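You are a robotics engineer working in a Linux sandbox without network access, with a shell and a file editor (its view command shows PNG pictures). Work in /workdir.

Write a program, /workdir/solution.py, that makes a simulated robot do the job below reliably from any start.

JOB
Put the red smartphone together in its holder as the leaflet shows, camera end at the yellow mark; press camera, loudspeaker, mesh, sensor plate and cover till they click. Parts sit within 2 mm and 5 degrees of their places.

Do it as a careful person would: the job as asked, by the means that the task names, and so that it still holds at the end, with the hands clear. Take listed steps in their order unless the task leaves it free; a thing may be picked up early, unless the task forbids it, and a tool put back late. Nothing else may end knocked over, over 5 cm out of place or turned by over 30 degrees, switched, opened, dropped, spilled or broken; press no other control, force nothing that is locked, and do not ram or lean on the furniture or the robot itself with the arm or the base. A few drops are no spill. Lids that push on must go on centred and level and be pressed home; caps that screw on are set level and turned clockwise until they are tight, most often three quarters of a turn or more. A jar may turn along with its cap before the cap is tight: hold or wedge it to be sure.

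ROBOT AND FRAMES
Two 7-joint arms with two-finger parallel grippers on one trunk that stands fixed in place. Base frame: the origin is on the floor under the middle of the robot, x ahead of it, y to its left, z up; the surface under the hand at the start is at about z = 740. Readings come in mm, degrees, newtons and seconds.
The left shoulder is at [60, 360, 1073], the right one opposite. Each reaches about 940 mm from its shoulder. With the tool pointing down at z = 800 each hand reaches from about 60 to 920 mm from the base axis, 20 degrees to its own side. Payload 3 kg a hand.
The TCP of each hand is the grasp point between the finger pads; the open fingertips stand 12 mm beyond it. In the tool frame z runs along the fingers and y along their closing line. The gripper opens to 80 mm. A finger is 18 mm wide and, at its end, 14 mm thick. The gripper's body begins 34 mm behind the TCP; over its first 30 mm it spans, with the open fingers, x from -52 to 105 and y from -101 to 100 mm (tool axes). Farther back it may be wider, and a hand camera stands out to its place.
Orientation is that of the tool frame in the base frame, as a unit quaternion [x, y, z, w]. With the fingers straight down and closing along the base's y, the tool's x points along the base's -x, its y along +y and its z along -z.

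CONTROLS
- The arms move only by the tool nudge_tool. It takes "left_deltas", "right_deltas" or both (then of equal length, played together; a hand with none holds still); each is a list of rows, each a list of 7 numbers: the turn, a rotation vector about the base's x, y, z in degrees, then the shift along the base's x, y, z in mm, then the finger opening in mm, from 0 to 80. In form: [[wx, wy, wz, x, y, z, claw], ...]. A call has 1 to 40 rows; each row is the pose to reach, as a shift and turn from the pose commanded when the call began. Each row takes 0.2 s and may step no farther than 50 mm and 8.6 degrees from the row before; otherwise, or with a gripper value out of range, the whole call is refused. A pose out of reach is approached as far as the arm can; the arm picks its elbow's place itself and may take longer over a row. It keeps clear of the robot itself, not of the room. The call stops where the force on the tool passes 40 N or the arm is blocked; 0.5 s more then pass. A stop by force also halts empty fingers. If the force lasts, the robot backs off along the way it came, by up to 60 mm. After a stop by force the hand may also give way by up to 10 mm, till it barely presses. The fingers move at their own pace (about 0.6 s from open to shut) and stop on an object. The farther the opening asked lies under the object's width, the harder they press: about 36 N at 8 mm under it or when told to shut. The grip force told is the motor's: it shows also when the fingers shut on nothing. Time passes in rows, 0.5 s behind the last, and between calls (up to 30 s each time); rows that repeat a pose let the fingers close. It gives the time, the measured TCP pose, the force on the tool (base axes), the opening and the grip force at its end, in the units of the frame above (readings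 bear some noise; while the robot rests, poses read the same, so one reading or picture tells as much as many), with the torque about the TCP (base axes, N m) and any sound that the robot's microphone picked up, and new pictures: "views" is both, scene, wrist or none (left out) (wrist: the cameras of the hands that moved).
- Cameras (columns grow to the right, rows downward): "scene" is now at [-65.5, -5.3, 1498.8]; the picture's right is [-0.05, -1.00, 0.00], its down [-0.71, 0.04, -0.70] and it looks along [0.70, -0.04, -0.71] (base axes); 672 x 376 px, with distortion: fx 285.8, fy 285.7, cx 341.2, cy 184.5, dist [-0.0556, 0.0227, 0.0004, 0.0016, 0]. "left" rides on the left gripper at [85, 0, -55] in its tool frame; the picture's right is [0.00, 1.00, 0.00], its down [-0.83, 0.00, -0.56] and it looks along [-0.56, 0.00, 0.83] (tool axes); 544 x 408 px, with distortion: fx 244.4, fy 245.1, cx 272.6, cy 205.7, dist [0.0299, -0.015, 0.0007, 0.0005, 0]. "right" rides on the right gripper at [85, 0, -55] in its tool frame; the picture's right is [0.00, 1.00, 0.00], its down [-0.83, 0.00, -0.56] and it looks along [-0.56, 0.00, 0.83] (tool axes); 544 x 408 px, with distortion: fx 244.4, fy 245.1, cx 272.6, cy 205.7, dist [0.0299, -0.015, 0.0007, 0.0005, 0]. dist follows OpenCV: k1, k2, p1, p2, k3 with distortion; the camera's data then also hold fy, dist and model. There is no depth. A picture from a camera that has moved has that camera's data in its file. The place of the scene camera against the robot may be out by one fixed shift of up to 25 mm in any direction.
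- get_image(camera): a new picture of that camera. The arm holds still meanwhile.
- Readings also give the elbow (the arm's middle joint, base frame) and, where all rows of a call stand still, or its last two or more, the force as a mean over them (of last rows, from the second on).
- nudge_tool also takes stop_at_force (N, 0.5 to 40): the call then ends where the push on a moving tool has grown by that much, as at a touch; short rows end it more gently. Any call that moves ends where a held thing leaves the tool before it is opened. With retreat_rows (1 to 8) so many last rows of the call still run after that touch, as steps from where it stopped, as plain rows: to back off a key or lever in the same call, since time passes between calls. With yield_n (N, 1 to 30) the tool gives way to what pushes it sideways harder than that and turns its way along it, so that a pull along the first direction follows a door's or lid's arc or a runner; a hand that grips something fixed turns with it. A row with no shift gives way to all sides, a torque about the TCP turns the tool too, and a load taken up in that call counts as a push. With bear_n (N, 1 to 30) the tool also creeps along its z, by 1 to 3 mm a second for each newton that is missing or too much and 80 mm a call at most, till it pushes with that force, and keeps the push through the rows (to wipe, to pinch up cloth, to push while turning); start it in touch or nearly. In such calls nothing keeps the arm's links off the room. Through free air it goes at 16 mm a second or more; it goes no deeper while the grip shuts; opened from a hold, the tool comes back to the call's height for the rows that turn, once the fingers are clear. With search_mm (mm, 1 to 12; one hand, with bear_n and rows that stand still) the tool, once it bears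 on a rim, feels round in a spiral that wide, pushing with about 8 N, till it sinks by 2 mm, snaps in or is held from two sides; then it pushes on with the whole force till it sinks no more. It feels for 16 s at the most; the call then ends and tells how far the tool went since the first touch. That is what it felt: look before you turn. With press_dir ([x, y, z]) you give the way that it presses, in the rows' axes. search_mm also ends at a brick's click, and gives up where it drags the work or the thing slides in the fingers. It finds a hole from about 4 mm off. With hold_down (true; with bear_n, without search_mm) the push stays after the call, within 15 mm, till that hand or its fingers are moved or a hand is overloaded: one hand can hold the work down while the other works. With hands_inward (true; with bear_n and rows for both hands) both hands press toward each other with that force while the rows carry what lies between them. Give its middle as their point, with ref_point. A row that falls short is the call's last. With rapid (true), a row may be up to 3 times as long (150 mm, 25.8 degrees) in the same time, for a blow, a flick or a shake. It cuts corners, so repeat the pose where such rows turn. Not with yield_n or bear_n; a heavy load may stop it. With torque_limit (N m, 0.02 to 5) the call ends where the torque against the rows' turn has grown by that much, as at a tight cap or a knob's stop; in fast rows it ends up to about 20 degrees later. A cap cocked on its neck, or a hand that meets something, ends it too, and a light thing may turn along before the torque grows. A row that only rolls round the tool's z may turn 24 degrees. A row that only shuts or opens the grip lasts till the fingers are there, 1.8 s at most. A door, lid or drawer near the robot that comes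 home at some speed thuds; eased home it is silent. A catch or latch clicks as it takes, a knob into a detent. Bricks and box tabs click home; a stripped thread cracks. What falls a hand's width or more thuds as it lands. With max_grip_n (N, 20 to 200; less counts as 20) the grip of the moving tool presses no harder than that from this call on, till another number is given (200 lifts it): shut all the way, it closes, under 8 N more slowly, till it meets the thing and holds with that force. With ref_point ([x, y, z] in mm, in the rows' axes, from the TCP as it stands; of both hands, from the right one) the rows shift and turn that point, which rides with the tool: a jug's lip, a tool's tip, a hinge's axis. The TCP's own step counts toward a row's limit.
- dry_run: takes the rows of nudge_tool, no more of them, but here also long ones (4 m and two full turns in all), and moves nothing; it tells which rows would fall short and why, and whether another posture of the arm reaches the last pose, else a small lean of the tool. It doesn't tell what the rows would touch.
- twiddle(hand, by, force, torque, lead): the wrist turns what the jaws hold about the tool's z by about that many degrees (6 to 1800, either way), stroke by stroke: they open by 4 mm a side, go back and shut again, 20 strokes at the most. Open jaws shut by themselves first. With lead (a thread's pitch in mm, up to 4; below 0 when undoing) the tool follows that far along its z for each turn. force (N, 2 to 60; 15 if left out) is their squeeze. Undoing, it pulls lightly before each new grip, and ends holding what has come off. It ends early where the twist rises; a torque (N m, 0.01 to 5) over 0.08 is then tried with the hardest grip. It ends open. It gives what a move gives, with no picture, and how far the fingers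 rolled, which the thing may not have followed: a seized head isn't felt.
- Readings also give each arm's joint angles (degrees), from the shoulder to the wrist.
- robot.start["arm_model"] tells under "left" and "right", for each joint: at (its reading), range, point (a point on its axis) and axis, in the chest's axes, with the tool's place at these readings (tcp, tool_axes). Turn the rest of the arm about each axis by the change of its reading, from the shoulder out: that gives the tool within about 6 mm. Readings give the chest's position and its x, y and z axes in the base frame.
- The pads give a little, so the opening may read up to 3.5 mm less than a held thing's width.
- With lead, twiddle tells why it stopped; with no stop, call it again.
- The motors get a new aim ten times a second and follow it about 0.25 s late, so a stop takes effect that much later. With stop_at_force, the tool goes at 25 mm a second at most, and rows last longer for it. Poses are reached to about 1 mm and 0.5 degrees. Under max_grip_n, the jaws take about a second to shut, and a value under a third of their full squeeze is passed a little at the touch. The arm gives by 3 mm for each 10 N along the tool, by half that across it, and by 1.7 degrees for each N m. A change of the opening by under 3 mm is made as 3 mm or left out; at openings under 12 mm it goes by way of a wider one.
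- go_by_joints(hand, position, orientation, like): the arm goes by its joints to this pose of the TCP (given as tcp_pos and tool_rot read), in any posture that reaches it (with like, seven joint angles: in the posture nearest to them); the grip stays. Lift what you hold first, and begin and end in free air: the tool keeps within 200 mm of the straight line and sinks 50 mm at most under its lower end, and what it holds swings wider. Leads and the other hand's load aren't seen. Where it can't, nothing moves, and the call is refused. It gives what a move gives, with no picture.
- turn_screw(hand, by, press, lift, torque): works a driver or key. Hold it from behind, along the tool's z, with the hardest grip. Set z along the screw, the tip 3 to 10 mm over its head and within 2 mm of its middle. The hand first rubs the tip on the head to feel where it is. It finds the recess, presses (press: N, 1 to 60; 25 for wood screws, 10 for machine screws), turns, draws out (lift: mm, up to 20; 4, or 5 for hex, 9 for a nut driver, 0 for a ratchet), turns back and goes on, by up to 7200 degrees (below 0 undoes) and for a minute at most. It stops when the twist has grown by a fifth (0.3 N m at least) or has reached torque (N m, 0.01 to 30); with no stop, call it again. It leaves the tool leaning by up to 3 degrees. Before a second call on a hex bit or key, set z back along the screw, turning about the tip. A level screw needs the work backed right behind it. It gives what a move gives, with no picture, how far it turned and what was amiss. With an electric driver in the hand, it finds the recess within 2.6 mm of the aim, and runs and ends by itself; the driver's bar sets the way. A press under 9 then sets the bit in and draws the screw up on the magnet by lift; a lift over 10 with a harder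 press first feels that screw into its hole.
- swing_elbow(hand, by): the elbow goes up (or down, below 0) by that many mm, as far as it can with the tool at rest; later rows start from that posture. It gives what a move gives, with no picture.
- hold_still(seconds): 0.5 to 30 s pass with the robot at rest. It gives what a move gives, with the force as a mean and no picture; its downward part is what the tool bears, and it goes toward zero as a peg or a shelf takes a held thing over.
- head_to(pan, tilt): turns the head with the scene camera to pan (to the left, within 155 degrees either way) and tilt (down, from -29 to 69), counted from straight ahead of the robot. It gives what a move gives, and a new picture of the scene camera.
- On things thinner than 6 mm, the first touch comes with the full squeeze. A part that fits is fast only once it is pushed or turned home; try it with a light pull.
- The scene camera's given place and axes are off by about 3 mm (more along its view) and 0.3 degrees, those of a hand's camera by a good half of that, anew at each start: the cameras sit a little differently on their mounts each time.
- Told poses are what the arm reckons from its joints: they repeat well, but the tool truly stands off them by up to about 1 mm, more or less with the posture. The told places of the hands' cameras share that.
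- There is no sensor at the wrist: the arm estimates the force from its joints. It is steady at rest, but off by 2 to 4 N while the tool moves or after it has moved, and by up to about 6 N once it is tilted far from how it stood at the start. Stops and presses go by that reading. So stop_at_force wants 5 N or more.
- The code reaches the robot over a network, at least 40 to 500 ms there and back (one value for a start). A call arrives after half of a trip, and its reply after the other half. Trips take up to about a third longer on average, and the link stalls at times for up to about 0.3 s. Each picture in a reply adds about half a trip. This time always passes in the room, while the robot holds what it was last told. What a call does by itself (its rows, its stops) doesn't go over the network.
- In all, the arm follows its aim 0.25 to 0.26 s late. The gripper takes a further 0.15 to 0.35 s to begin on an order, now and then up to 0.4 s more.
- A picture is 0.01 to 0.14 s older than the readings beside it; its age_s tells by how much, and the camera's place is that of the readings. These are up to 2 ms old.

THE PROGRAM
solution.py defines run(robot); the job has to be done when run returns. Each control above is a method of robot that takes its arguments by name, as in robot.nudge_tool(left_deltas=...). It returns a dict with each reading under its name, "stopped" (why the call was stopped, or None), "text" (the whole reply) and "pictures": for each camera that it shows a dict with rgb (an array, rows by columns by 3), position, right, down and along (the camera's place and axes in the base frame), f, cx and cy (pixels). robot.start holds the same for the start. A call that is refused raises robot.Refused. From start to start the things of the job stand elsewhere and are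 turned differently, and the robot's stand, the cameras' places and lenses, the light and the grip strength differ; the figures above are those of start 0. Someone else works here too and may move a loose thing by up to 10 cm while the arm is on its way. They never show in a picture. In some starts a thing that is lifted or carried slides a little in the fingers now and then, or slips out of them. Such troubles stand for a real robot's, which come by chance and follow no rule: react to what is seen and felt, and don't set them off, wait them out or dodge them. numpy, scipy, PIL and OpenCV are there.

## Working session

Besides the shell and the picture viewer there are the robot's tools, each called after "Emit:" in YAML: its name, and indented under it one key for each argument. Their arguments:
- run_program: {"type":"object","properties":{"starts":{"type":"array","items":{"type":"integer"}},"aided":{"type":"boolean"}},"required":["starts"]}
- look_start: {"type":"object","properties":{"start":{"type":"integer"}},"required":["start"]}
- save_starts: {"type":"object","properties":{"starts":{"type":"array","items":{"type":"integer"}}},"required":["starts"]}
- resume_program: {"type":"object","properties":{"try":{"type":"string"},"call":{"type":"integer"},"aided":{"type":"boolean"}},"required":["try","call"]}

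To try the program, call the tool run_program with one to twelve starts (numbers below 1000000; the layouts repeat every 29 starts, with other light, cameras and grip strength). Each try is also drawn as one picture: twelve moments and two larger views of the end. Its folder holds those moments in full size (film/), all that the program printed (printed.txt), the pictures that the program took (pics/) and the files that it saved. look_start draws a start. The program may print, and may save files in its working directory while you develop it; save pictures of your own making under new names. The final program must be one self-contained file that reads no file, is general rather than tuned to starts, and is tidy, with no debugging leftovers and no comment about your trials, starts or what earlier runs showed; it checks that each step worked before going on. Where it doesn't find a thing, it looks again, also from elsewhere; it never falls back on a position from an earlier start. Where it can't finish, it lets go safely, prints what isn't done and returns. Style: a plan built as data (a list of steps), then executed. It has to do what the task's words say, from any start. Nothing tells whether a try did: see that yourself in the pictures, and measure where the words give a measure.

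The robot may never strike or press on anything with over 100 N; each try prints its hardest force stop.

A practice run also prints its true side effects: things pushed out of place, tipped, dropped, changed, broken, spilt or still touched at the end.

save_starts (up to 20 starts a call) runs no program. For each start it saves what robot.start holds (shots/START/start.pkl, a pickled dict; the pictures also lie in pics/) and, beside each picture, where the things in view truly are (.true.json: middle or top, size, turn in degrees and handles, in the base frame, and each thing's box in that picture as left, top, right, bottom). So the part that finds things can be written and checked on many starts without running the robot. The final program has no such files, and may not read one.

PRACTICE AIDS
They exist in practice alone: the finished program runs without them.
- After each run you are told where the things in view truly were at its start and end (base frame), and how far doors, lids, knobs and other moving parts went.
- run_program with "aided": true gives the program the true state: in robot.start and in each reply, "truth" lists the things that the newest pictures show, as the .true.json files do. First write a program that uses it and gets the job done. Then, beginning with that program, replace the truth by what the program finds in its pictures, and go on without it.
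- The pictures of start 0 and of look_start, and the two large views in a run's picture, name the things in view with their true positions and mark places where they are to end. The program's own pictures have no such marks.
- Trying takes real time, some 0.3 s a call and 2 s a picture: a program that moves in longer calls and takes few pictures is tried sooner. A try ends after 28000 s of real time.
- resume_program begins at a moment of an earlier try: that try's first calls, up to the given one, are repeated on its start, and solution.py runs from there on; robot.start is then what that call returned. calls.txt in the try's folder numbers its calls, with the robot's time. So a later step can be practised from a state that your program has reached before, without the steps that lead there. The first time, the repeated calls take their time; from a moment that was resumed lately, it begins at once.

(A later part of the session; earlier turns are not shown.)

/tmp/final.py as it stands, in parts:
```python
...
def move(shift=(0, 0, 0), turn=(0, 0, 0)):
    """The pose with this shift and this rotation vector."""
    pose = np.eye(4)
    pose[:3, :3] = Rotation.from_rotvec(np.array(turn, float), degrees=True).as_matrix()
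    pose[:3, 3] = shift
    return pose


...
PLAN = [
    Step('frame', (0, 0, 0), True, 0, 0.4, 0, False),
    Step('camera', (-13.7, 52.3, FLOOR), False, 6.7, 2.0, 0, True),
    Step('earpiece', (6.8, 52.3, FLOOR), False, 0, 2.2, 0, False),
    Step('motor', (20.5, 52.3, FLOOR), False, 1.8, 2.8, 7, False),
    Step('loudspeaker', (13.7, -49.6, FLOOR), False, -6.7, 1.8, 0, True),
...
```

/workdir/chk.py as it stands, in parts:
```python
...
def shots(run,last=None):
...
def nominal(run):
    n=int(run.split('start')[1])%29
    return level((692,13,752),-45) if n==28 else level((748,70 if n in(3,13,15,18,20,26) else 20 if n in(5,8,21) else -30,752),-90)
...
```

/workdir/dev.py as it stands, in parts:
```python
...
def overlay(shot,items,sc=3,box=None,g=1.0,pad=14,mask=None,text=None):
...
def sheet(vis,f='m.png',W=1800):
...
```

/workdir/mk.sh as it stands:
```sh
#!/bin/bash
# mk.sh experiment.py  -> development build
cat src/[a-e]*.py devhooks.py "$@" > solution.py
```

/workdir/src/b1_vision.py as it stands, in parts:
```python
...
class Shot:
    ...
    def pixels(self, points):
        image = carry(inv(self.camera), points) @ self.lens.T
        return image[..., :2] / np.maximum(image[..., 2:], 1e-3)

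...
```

View /workdir/m.png

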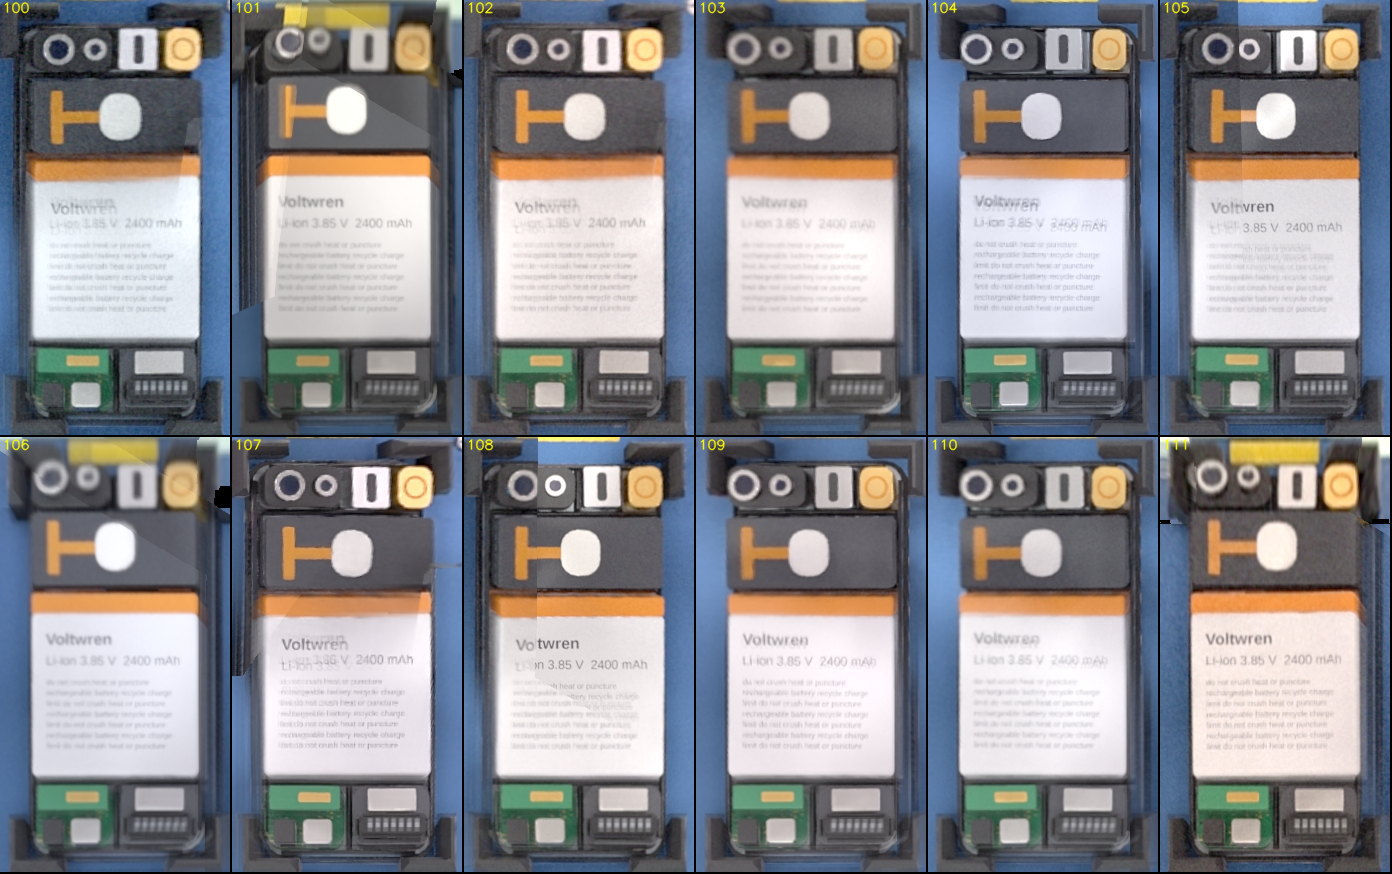

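```bash
cd /workdir && cat > t32.py <<'EOF'
from chk import *
run='runs/031_start107';H=nominal(run);vis=[]
for f,s in shots(run):
    n=int(f.split('/')[-1][:3])
    if 60<=n<=112:
        p=H@move(PLAN[3].seat);q=s.pixels(p[:3,3]);d=np.linalg.norm(s.camera[:3,3]-p[:3,3])
        if d<170 and 50<q[0]<490 and 50<q[1]<360:
            vis.append(overlay(s,[],sc=2,box=(int(q[0])-50,int(q[1])-45,int(q[0])+50,int(q[1])+45),text=str(n),g=1.3))
sheet(vis,W=1420)
EOF
rm m.png; python t32.py
```

```text
(no output)
```

View /workdir/m.png

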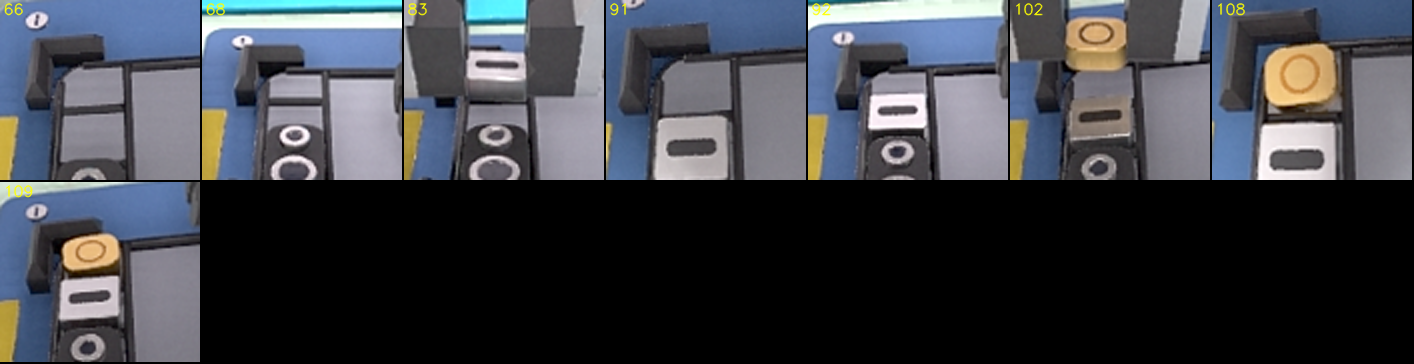

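```bash
cd /workdir && sed -i 's/60<=n<=112/100<=n<=160/' t32.py; rm m.png; python t32.py; ./mk.sh xd.py
```

```text
(no output)
```

View /workdir/m.png

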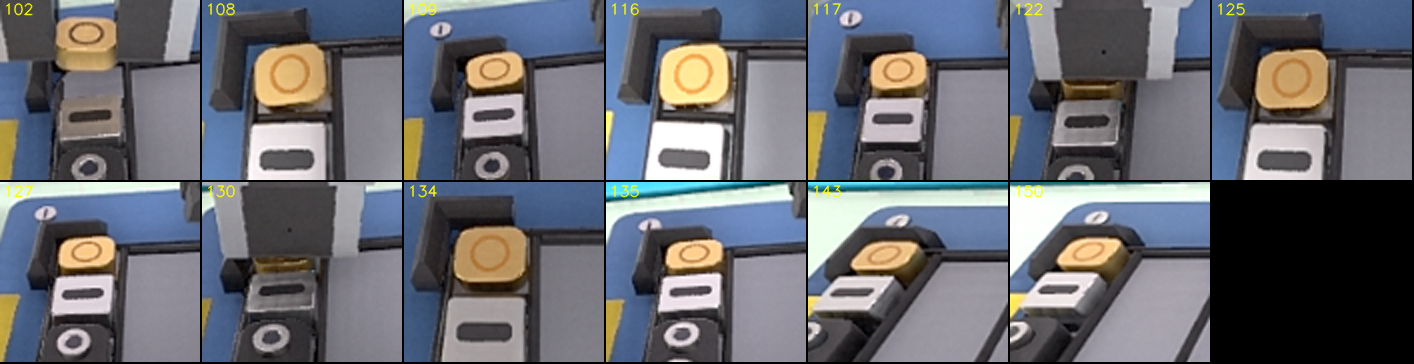

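Emit:
run_program:
  starts: [107,103,112,113,114,115]
  aided: true

```text
start 107: the program ran to its end; ended at 1175 s after 369 calls; force stops 0; side effects: none; picture: runs/032_start107/film.png
truly, at the start (base frame, mm): compact phone frame middle [794.0, 274.0, 752.0], turned -104.0 degrees; earpiece middle [703.0, -141.0, 752.0], turned -85.0 degrees; vibration motor middle [653.0, -143.0, 752.0], turned -91.0 degrees; charging port board middle [755.0, -140.0, 752.0], turned -91.0 degrees; small main board middle [860.0, -136.0, 752.0], turned -86.0 degrees; compact battery middle [842.0, -55.0, 753.0], turned -90.0 degrees; twin camera middle [768.0, -57.0, 753.0], turned -92.0 degrees; loudspeaker middle [712.0, -59.0, 752.0], turned -85.0 degrees; slotted speaker mesh middle [656.0, -61.0, 751.0], turned -88.0 degrees; fingerprint sensor plate middle [807.0, -138.0, 750.0], turned -90.0 degrees; compact back cover middle [830.0, 161.0, 748.0], turned 92.0 degrees; new small screen middle [640.0, -270.0, 752.0], turned -90.0 degrees; parts mat middle [728.0, -270.0, 745.0], turned -90.0 degrees; parts mat middle [753.0, -100.0, 745.0], turned -88.0 degrees; keypad middle [712.0, -405.0, 762.0], turned -90.0 degrees; front cover middle [738.0, -405.0, 760.0], turned -90.0 degrees
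truly, at the end (base frame, mm): compact phone frame middle [748.0, 70.0, 754.0], turned -90.0 degrees; compact back cover middle [748.0, 70.0, 759.0], turned -90.0 degrees; keypad middle [712.0, -405.0, 762.0], turned -90.0 degrees; new small screen middle [640.0, -270.0, 752.0], turned -90.0 degrees; front cover middle [738.0, -405.0, 760.0], turned -90.0 degrees; cracked small screen middle [764.0, -405.0, 760.0], turned -90.0 degrees; red scrap tray middle [738.0, -535.0, 751.0], turned -90.0 degrees; parts mat middle [728.0, -270.0, 745.0], turned -90.0 degrees; parts mat middle [781.0, 231.0, 745.0], turned -106.0 degrees
frame: it slipped in the fingers; trying again
sensor plate: the left arm stopped in row 3 (left hand): the held thing left the tool; trying again
motor: the fingers did not get down beside it; trying again
motor: the fingers did not get down beside it; trying again
motor: the fingers did not get down beside it; trying again
motor: the fingers did not get down beside it; trying again
motor: the fingers did not get down beside it; trying again
motor: the fingers did not get down beside it; trying again
motor: the fingers did not get down beside it; trying again
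motor: the fingers did not get down beside it; trying again
calls 369 real 937

start 103: the program ran to its end; ended at 513 s after 236 calls; force stops 0; side effects: none; picture: runs/032_start103/film.png
truly, at the start (base frame, mm): compact phone frame middle [777.0, 164.0, 752.0], turned -88.0 degrees; earpiece middle [655.0, -248.0, 752.0], turned -82.0 degrees; vibration motor middle [605.0, -253.0, 752.0], turned -88.0 degrees; charging port board middle [707.0, -243.0, 752.0], turned -88.0 degrees; small main board middle [812.0, -233.0, 752.0], turned -83.0 degrees; compact battery middle [789.0, -153.0, 753.0], turned -87.0 degrees; twin camera middle [715.0, -160.0, 753.0], turned -89.0 degrees; loudspeaker middle [659.0, -165.0, 752.0], turned -82.0 degrees; slotted speaker mesh middle [604.0, -170.0, 751.0], turned -85.0 degrees; fingerprint sensor plate middle [759.0, -238.0, 750.0], turned -87.0 degrees; compact back cover middle [595.0, 62.0, 745.0], turned 157.0 degrees; new small screen middle [640.0, -370.0, 752.0], turned -90.0 degrees; parts mat middle [728.0, -370.0, 745.0], turned -90.0 degrees; parts mat middle [703.0, -203.0, 745.0], turned -85.0 degrees; keypad middle [712.0, -505.0, 762.0], turned -90.0 degrees; front cover middle [738.0, -505.0, 760.0], turned -90.0 degrees
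truly, at the end (base frame, mm): compact phone frame middle [748.0, -30.0, 754.0], turned -90.0 degrees; compact battery middle [738.0, -30.0, 758.0], turned -90.0 degrees; compact back cover middle [748.0, -30.0, 759.0], turned -90.0 degrees; new small screen middle [640.0, -370.0, 752.0], turned -90.0 degrees; keypad middle [712.0, -505.0, 762.0], turned -90.0 degrees; front cover middle [738.0, -505.0, 760.0], turned -90.0 degrees; parts mat middle [728.0, -370.0, 745.0], turned -90.0 degrees; cracked small screen middle [764.0, -505.0, 760.0], turned -90.0 degrees; red scrap tray middle [738.0, -635.0, 751.0], turned -90.0 degrees; parts mat middle [703.0, -203.0, 745.0], turned -85.0 degrees
port board: the right arm stopped in row 10 (right hand): the held thing left the tool; trying again
calls 236 real 474

start 112: the program ran to its end; ended at 533 s after 225 calls; force stops 0; side effects: none; picture: runs/032_start112/film.png
truly, at the start (base frame, mm): compact phone frame middle [641.0, 181.0, 752.0], turned -88.0 degrees; earpiece middle [627.0, -213.0, 752.0], turned -88.0 degrees; vibration motor middle [577.0, -212.0, 752.0], turned -94.0 degrees; charging port board middle [679.0, -214.0, 752.0], turned -94.0 degrees; small main board middle [785.0, -216.0, 752.0], turned -89.0 degrees; compact battery middle [770.0, -134.0, 753.0], turned -93.0 degrees; twin camera middle [696.0, -133.0, 753.0], turned -95.0 degrees; loudspeaker middle [640.0, -132.0, 752.0], turned -88.0 degrees; slotted speaker mesh middle [584.0, -130.0, 751.0], turned -91.0 degrees; fingerprint sensor plate middle [731.0, -215.0, 750.0], turned -93.0 degrees; compact back cover middle [685.0, 73.0, 748.0], turned 123.0 degrees; new small screen middle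 [640.0, -370.0, 752.0], turned -90.0 degrees; parts mat middle [679.0, -174.0, 745.0], turned -91.0 degrees; parts mat middle [728.0, -370.0, 745.0], turned -90.0 degrees; parts mat middle [641.0, 137.0, 745.0], turned -90.0 degrees; keypad middle [712.0, -505.0, 762.0], turned -90.0 degrees
truly, at the end (base frame, mm): compact phone frame middle [748.0, -30.0, 754.0], turned -90.0 degrees; compact battery middle [738.0, -30.0, 758.0], turned -90.0 degrees; twin camera middle [800.0, -16.0, 759.0], turned -90.0 degrees; compact back cover middle [748.0, -30.0, 759.0], turned -90.0 degrees; new small screen middle [640.0, -370.0, 752.0], turned -90.0 degrees; keypad middle [712.0, -505.0, 762.0], turned -90.0 degrees; front cover middle [738.0, -505.0, 760.0], turned -90.0 degrees; parts mat middle [728.0, -370.0, 745.0], turned -90.0 degrees; cracked small screen middle [764.0, -505.0, 760.0], turned -90.0 degrees; red scrap tray middle [738.0, -635.0, 751.0], turned -90.0 degrees; parts mat middle [641.0, 137.0, 745.0], turned -90.0 degrees; parts mat middle [679.0, -174.0, 745.0], turned -91.0 degrees
calls 225 real 519

start 113: the program ran to its end; ended at 757 s after 300 calls; force stops 0; side effects: none; picture: runs/032_start113/film.png
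truly, at the start (base frame, mm): compact phone frame middle [776.0, 266.0, 752.0], turned -94.0 degrees; earpiece middle [629.0, -125.0, 752.0], turned -92.0 degrees; vibration motor middle [579.0, -121.0, 752.0], turned -98.0 degrees; charging port board middle [681.0, -129.0, 752.0], turned -98.0 degrees; small main board middle [787.0, -138.0, 752.0], turned -93.0 degrees; compact battery middle [777.0, -55.0, 753.0], turned -97.0 degrees; twin camera middle [703.0, -49.0, 753.0], turned -99.0 degrees; loudspeaker middle [648.0, -45.0, 752.0], turned -92.0 degrees; slotted speaker mesh middle [592.0, -40.0, 751.0], turned -95.0 degrees; fingerprint sensor plate middle [733.0, -134.0, 750.0], turned -97.0 degrees; compact back cover middle [600.0, 144.0, 745.0], turned 115.0 degrees; parts mat middle [772.0, 222.0, 745.0], turned -96.0 degrees; new small screen middle [640.0, -270.0, 752.0], turned -90.0 degrees; parts mat middle [684.0, -90.0, 745.0], turned -95.0 degrees; parts mat middle [728.0, -270.0, 745.0], turned -90.0 degrees; keypad middle [712.0, -405.0, 762.0], turned -90.0 degrees
truly, at the end (base frame, mm): compact phone frame middle [748.0, 70.0, 754.0], turned -90.0 degrees; compact back cover middle [748.0, 70.0, 759.0], turned -90.0 degrees; keypad middle [712.0, -405.0, 762.0], turned -90.0 degrees; new small screen middle [640.0, -270.0, 752.0], turned -90.0 degrees; front cover middle [738.0, -405.0, 760.0], turned -90.0 degrees; cracked small screen middle [764.0, -405.0, 760.0], turned -90.0 degrees; red scrap tray middle [738.0, -535.0, 751.0], turned -90.0 degrees; parts mat middle [728.0, -270.0, 745.0], turned -90.0 degrees; parts mat middle [772.0, 222.0, 745.0], turned -96.0 degrees
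frame: the left arm stopped in row 8 (left hand): the held thing left the tool; trying again
frame: the fingers closed to 43.2 mm on it; trying again
frame: the left arm stopped in row 8 (left hand): the held thing left the tool; trying again
earpiece: the left arm stopped in row 14 (left hand): the held thing left the tool; trying again
calls 300 real 631

start 114: the program ran to its end; ended at 761 s after 261 calls; force stops 0; side effects: none; picture: runs/032_start114/film.png
truly, at the start (base frame, mm): compact phone frame middle [767.0, 193.0, 752.0], turned -86.0 degrees; earpiece middle [624.0, -234.0, 752.0], turned -90.0 degrees; vibration motor middle [574.0, -232.0, 752.0], turned -96.0 degrees; charging port board middle [676.0, -236.0, 752.0], turned -96.0 degrees; small main board middle [781.0, -241.0, 752.0], turned -91.0 degrees; compact battery middle [769.0, -158.0, 753.0], turned -95.0 degrees; twin camera middle [695.0, -155.0, 753.0], turned -97.0 degrees; loudspeaker middle [639.0, -153.0, 752.0], turned -90.0 degrees; slotted speaker mesh middle [583.0, -150.0, 751.0], turned -93.0 degrees; fingerprint sensor plate middle [728.0, -239.0, 750.0], turned -95.0 degrees; compact back cover middle [603.0, -8.0, 745.0], turned -57.0 degrees; parts mat middle [769.0, 149.0, 745.0], turned -88.0 degrees; new small screen middle [640.0, -370.0, 752.0], turned -90.0 degrees; parts mat middle [728.0, -370.0, 745.0], turned -90.0 degrees; keypad middle [712.0, -505.0, 762.0], turned -90.0 degrees; parts mat middle [677.0, -196.0, 745.0], turned -93.0 degrees
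truly, at the end (base frame, mm): compact phone frame middle [748.0, -30.0, 754.0], turned -90.0 degrees; compact back cover middle [748.0, -30.0, 759.0], turned -90.0 degrees; new small screen middle [640.0, -370.0, 752.0], turned -90.0 degrees; keypad middle [712.0, -505.0, 762.0], turned -90.0 degrees; parts mat middle [728.0, -370.0, 745.0], turned -90.0 degrees; front cover middle [738.0, -505.0, 760.0], turned -90.0 degrees; cracked small screen middle [764.0, -505.0, 760.0], turned -90.0 degrees; red scrap tray middle [738.0, -635.0, 751.0], turned -90.0 degrees; parts mat middle [677.0, -196.0, 745.0], turned -93.0 degrees
mesh: the right arm stopped in row 12 (right hand): the held thing left the tool; trying again
calls 261 real 712

start 115: the program ran to its end; ended at 621 s after 223 calls; force stops 0; side effects: none; picture: runs/032_start115/film.png
truly, at the start (base frame, mm): compact phone frame middle [526.0, 131.0, 752.0], turned -50.0 degrees; earpiece middle [759.0, -178.0, 752.0], turned -45.0 degrees; vibration motor middle [722.0, -211.0, 752.0], turned -51.0 degrees; charging port board middle [797.0, -143.0, 752.0], turned -51.0 degrees; small main board middle [876.0, -72.0, 752.0], turned -46.0 degrees; compact battery middle [809.0, -22.0, 753.0], turned -50.0 degrees; twin camera middle [754.0, -71.0, 753.0], turned -52.0 degrees; loudspeaker middle [713.0, -109.0, 752.0], turned -45.0 degrees; slotted speaker mesh middle [671.0, -147.0, 751.0], turned -48.0 degrees; fingerprint sensor plate middle [836.0, -108.0, 750.0], turned -50.0 degrees; compact back cover middle [531.0, -8.0, 747.0], turned 123.0 degrees; parts mat middle [553.0, 97.0, 745.0], turned -52.0 degrees; parts mat middle [770.0, -113.0, 745.0],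 turned -48.0 degrees
truly, at the end (base frame, mm): compact phone frame middle [692.0, 12.0, 754.0], turned -45.0 degrees; small main board middle [714.0, 34.0, 757.0], turned -45.0 degrees; compact battery middle [685.0, 5.0, 758.0], turned -45.0 degrees; twin camera middle [719.0, 59.0, 759.0], turned -44.0 degrees; loudspeaker middle [666.0, -33.0, 758.0], turned -45.0 degrees; compact back cover middle [692.0, 12.0, 759.0], turned -45.0 degrees; parts mat middle [553.0, 97.0, 745.0], turned -52.0 degrees; new small screen middle [856.0, -304.0, 752.0], turned -45.0 degrees
calls 223 real 539
```

```bash
cd /workdir && ls && wc -l src/* solution.py old/final_v1.py && cat runs/032_start107/trace.txt | head -150
```

```text
Ml.npy
Mr.npy
a1.py
after.txt
base.py
before.txt
cases.py
chk.py
dev.py
devhooks.py
f.sh
fin.py
g.sh
geo.py
holders.pkl
lay.py
m.png
m2.png
mk.sh
mont.py
old
p1.py
p10.py
p11.py
p12.py
p13.py
p2.py
p3.py
p4.py
p5.py
p6.py
p7.py
p8.py
p9.py
pics
runs
shots
show.py
side.pkl
solution.py
src
st.py
st2.py
start0
sub.py
t1.py
t10.py
t11.py
t12.py
t13.py
t14.py
t15.py
t16.py
t17.py
t18.py
t19.py
t2.py
t20.py
t21.py
t22.py
t23.py
t24.py
t25.py
t26.py
t27.py
t28.py
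t29.py
t3.py
t30.py
t31.py
t32.py
t4.py
t5.py
t6.py
t7.py
t8.py
t9.py
tab.py
v1.py
v2.py
v3.py
v4.py
v5.py
x1.py
x2.py
x3.py
x4.py
x5.py
x6.py
x7.py
x8.py
xc.py
xd.py
xf.py
xg.py
   247 src/a_head.py
   218 src/b1_vision.py
    82 src/b2_spot.py
   183 src/c_arm.py
   132 src/d_plan.py
   625 src/e_job.py
  1543 solution.py
  1465 old/final_v1.py
  4495 total
#3    [s001] 
#3 holder 0.49462810158729553 [(array([748.81,  72.14, 752.  ,   0.  ,   0.  , -89.88]), np.float64(0.45)), (array([748.83,  72.19, 752.  ,   0.  ,   0.  ,  90.14]), np.float64(0.26))]
#4    [s002] 
#5    [s003] 
#5   phone 0 [748.39  70.39 752.72   0.     0.   -89.78]
#7    [s004] 
#8    [s005] 
#8   phone 0 [746.36  70.11 752.5    0.     0.   -89.84]
#9    [s006] 
#10    [s007] 
#11    [s008] 
#12    [s009] 
#14    [s010] 
#15    [s011] 
#16    [s012] 
#17    [s013] 
#17   sighted earpiece [ 702. -140.   95.] 0.91
#17   sighted loudspeaker [711. -58. -85.] 0.88
#17   sighted port board [ 754. -139.  -92.] 0.86
#17   sighted motor [ 651. -142.   89.] 0.85
#17   sighted sensor plate [ 806. -137.  -91.] 0.85
#17   sighted frame [ 793.  274. -104.] 0.84
#17   sighted camera [767. -56. -92.] 0.84
#17   sighted mesh [655. -60.  92.] 0.83
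#17   sighted cover [830. 165.  92.] 0.74
#17   sighted battery [841. -54. -90.] 0.7
#17   sighted main board [ 857. -135.  -85.] 0.43
#17   sighted mesh [810.  36.   6.] 0.3
#17   sighted main board [782. 287. -13.] 0.24
#17 ===== frame real 67
#17 lead [ 793.26  274.    750.      0.      0.   -103.95] 0
#18    [s014] ([794.0, 274.0, 752.0], -104.0, 0, [750.0, 755.0])
#18   spot 0 [ 794.18  273.49  750.      0.55   -0.08 -103.9 ] 0.69
#18   spot 0 [ 793.58  273.62  750.89   -0.01   -0.19 -103.9 ] 0.75
#18   spot 0 [793.47 273.67 750.96   0.18   0.34  76.12] 0.1
#18   above left 0 [ 793.58  273.62  750.89   -0.01   -0.19 -103.9 ] 0.75
#19    [s015] ([794.0, 274.0, 752.0], -104.0, 0, [750.0, 755.0])
#19   turned 0 180 0.09 was 0.686
#19   both 0 [ 793.67  273.82  750.71    0.07   -0.04 -103.89] 0.69 lift [0.02 0.08]
#22   at grip left [ 0.  -0.   0.4  0.   0.  90. ] 0 72 0 [-0.17 -0.18  0.01 -0.21 -0.14 -0.23]
#23   gap 57.1
#23    [s016] ([794.0, 274.0, 753.0], -104.0, 0, [750.0, 755.0])
#23    true-held [0.25 0.18 0.29] tilt 0 exp 0.2
#23   held [ 0.    0.    0.33 -0.05 -0.   -0.  ] 0.62
#25    [s017] ([746.0, 70.0, 762.0], -90.0, 0, [760.0, 765.0])
!! frame: it slipped in the fingers; trying again
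#29 lead [747.45  69.7  754.     0.     0.   -89.77] 0
#30    [s018] ([748.0, 70.0, 754.0], -90.0, 0, [752.0, 757.0])
#30   phone 0 [747.51  70.12 752.64   0.     0.   -89.83]
#30   spot 0 [746.5   69.72 754.    -0.86  -0.21 -89.78] 0.65
#30   above left 0 [746.5   69.72 754.    -0.86  -0.21 -89.78] 0.65
#31    [s019] ([748.0, 70.0, 754.0], -90.0, 0, [752.0, 757.0])
#31   phone 0 [748.08  70.26 752.23   0.     0.   -89.8 ]
#31   turned 0 180 0.005 was 0.807
#31   both 0 [747.55  69.84 752.47   0.11  -0.1  -89.82] 0.81 lift [0.05 0.12]
#31   SITS? [ 0.42 -0.52  0.24  0.11 -0.1  -0.02] proud 0.41
!! frame: in its place
#31 ===== camera real 103
#31 lead [766.86 -56.34 750.     0.     0.   -92.23] 0
#32    [s020] ([768.0, -57.0, 753.0], -92.0, 0, [750.0, 757.0])
#32   spot 0 [767.96 -56.91 749.96  -1.06  -0.29 -92.19] 0.8
#32   spot 0 [768.04 -57.09 749.72  -0.97  -0.57 -92.28] 0.8
#32   spot 0 [767.51 -56.15 751.69   4.51  -6.64  88.78] -0.07
#32   above left 0 [768.04 -57.09 749.72  -0.97  -0.57 -92.28] 0.8
#33    [s021] ([768.0, -57.0, 753.0], -92.0, 0, [750.0, 757.0])
#33   turned 0 180 -0.247 was 0.816
#33   both 0 [767.9  -56.72 750.26  -1.12   0.03 -92.09] 0.82 lift [0.01 0.12]
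#35   at grip left [ 6.7  -0.25  0.7  -0.   -5.    0.  ] 0 27 0 [-0.55  0.16 -0.02  0.28 -0.28 -0.16]
#36   gap 11.9
#36    [s022] ([767.0, -57.0, 754.0], -92.0, 6, [750.0, 758.0])
#36    true-held [ 0.54 -0.24 -0.82] tilt 6 exp 7.9
#36   held [ 0.01 -0.15 -0.38 -0.    0.15  0.  ] 0.73
#38    [s023] ([800.0, 83.0, 767.0], -90.0, 2, [763.0, 771.0])
#38   phone 1 [747.62  70.11 752.59   0.     0.   -89.68]
#38    true-held [ 1.24 -0.42 -0.42] tilt 2 exp 0.4
#38   held [ 0.01  0.01 -0.02 -0.    0.24 -0.  ] 0.75
#38   phone 1 [747.62  70.11 752.6    0.     0.   -89.68]
#43   placed None [-0.29  0.17  2.1  -0.19  0.57  0.24]
#45 lead [799.84  84.1  755.6    0.     0.   -89.68] 0
#46    [s024] ([800.0, 84.0, 760.0], -90.0, 0, [756.0, 763.0])
#46   phone 1 [747.49  69.74 752.65   0.     0.   -89.78]
#46   spot 0 [799.45  82.94 755.56  -1.7   -1.17 -89.93] 0.8
#46   above left 0 [799.45  82.94 755.56  -1.7   -1.17 -89.93] 0.8
#47    [s025] ([800.0, 84.0, 760.0], -90.0, 0, [756.0, 763.0])
#47   phone 1 [747.38  69.72 752.3    0.     0.   -89.82]
#47   turned 0 180 -0.33 was 0.797
#47   both 0 [799.48  82.98 755.63  -1.06  -1.12 -89.89] 0.8 lift [0.23 0.12]
#47   SITS? [ 0.6  -0.16  0.32 -1.06 -1.12 -0.08] proud 0.67
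#50   pressed 22 : snap [ 1.73 -0.52  0.2  -0.12 -0.34 -0.18]
!! camera: in its place
#53 ===== earpiece real 135
#53 lead [ 701.95 -140.31  750.      0.      0.     94.8 ] 0
#54    [s026] ([703.0, -141.0, 752.0], -85.0, 0, [750.0, 755.0])
#54   spot 0 [ 703.07 -142.49  750.24    0.37   -0.32  -84.41] 0.82
#54   spot 0 [ 703.43 -143.43  749.11   -1.71    1.89   95.89] 0.82
#54   above left 0 [ 703.07 -142.49  750.24    0.37   -0.32  -84.41] 0.82
#55    [s027] ([703.0, -141.0, 752.0], -85.0, 0, [750.0, 755.0])
#55   both 0 [ 703.53 -144.02  748.28    0.8    -2.42  -84.42] 0.79 lift [0.24 0.09]
#57   at grip left [ -0.    -0.02   2.67   0.   -10.     0.  ] 0 27 0 [ 0.62 -0.29  0.17  0.32  0.4   0.1 ]
#58   gap 12.1
#58    [s028] ([703.0, -141.0, 753.0], -85.0, 0, [751.0, 756.0])
#58    true-held [-2.72 -0.17  2.53] tilt 0 exp 1.7
#58   held [-0.01  0.04  0.73 -0.   -2.18  0.  ] 0.72
#60    [s029] ([799.0, 66.0, 768.0], -90.0, 1, [765.0, 771.0])
#60   phone 1 [747.59  70.29 752.33   0.     0.   -89.86]
#60    true-held [-2.82 -0.14  1.79] tilt 1 exp 0.2
#60   held [ 0.01 -0.11 -0.1   0.   -1.   -0.  ] 0.77
#60   phone 1 [747.59  70.29 752.33   0.     0.   -89.86]
#62   placed None [ 0.31  0.16  1.68 -0.33 -0.41 -0.08]
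#64 lead [799.91  63.62 755.33   0.     0.   -89.86] 0
#65    [s030] ([800.0, 66.0, 759.0], -89.0, 11, [755.0, 762.0])
#65   phone 1 [747.44  70.34 752.45   0.     0.   -89.64]
#65   spot 0 [799.99  66.16 755.4    0.93   8.94 -89.16] 0.72
#65   above left 0 [799.99  66.16 755.4    0.93   8.94 -89.16] 0.72
#66    [s031] ([800.0, 66.0, 759.0], -89.0, 11, [755.0, 762.0])
#66   phone 1 [747.54  70.3  752.39   0.     0.   -89.59]
#66   both 0 [799.77  66.67 756.6   -0.11  10.12 -89.31] 0.59 lift [1.   0.01]
#66   SITS? [-2.8  -0.09  1.21 -0.14 10.12  0.3 ] proud 2.22
#72   at grip left [0.  0.  2.2 0.  0.  0. ] 0 18 2 [0.06 0.17 0.28 0.3  0.18 0.27]
#73   gap 11.9
#73    [s032] ([799.0, 65.0, 761.0], -89.0, 12, [757.0, 765.0])
#73    true-held [ 0.89 -0.08  1.4 ] tilt 12 exp 11.6
#73   held [-0.05 -0.13  1.55 -0.   -2.39 -0.  ] 0.66
#75    [s033] ([799.0, 63.0, 767.0], -90.0, 5, [764.0, 770.0])
#75   phone 1 [748.38  70.26 752.69   0.     0.   -89.63]
#75    true-held [ 0.64 -0.43 -0.2 ] tilt 5 exp 2.0
#75   held [ 0.   -0.07 -0.01 -0.    0.8  -0.  ] 0.74
#75   phone 1 [748.39  70.26 752.7    0.     0.   -89.63]
#77   placed None [-0.13  0.12  2.5   0.11 -0.29 -0.23]
#79 lead [800.73  63.8  755.7    0.     0.   -89.63] 0
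#80    [s034] ([800.0, 64.0, 758.0], -90.0, 0, [755.0, 760.0])
#80   phone 1 [748.31  70.5  752.13   0.     0.   -89.71]
#80   spot 0 [800.26  64.28 755.68   1.34   0.87 -89.09] 0.81
#80   above left 0 [800.26  64.28 755.68   1.34   0.87 -89.09] 0.81
#81    [s035] ([800.0, 64.0, 758.0], -90.0, 0, [755.0, 760.0])
#81   phone 1 [748.34  70.52 752.42   0.     0.   -89.67]
#81   both 0 [800.44  64.03 755.22   1.31  -0.25 -88.7 ] 0.74 lift [0.02 0.15]
#81   SITS? [-0.01 -0.23 -0.21  1.31 -0.24  0.97] proud -0.04
!! earpiece: in its place
#81 ===== motor real 176
#81 lead [ 651.3  -142.02  750.      0.      0.     88.69] 0
#82    [s036] ([653.0, -143.0, 752.0], -91.0, 0, [750.0, 755.0])
#82   spot 0 [ 652.68 -142.34  749.95    0.56   -1.53  -90.08] 0.75
#82   spot 0 [ 651.9  -140.83  752.7     5.02   -3.43   87.3 ] 0.73
#82   above left 0 [ 652.68 -142.34  749.95    0.56   -1.53  -90.08] 0.75
#83    [s037] ([653.0, -143.0, 752.0], -91.0, 0, [750.0, 755.0])
#83   both 0 [ 652.94 -142.43  749.57    1.61   -0.55  -89.15] 0.7 lift [0.05 0.18]
#85   at grip left [ 1.8  0.   2.8  0.   0.  -0. ] 0 27 7 [-0.64 -0.17  0.17 -0.16  0.33  0.37]
#86   gap 11.9
#86    [s038] ([653.0, -143.0, 753.0], -91.0, 0, [751.0, 756.0])
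```

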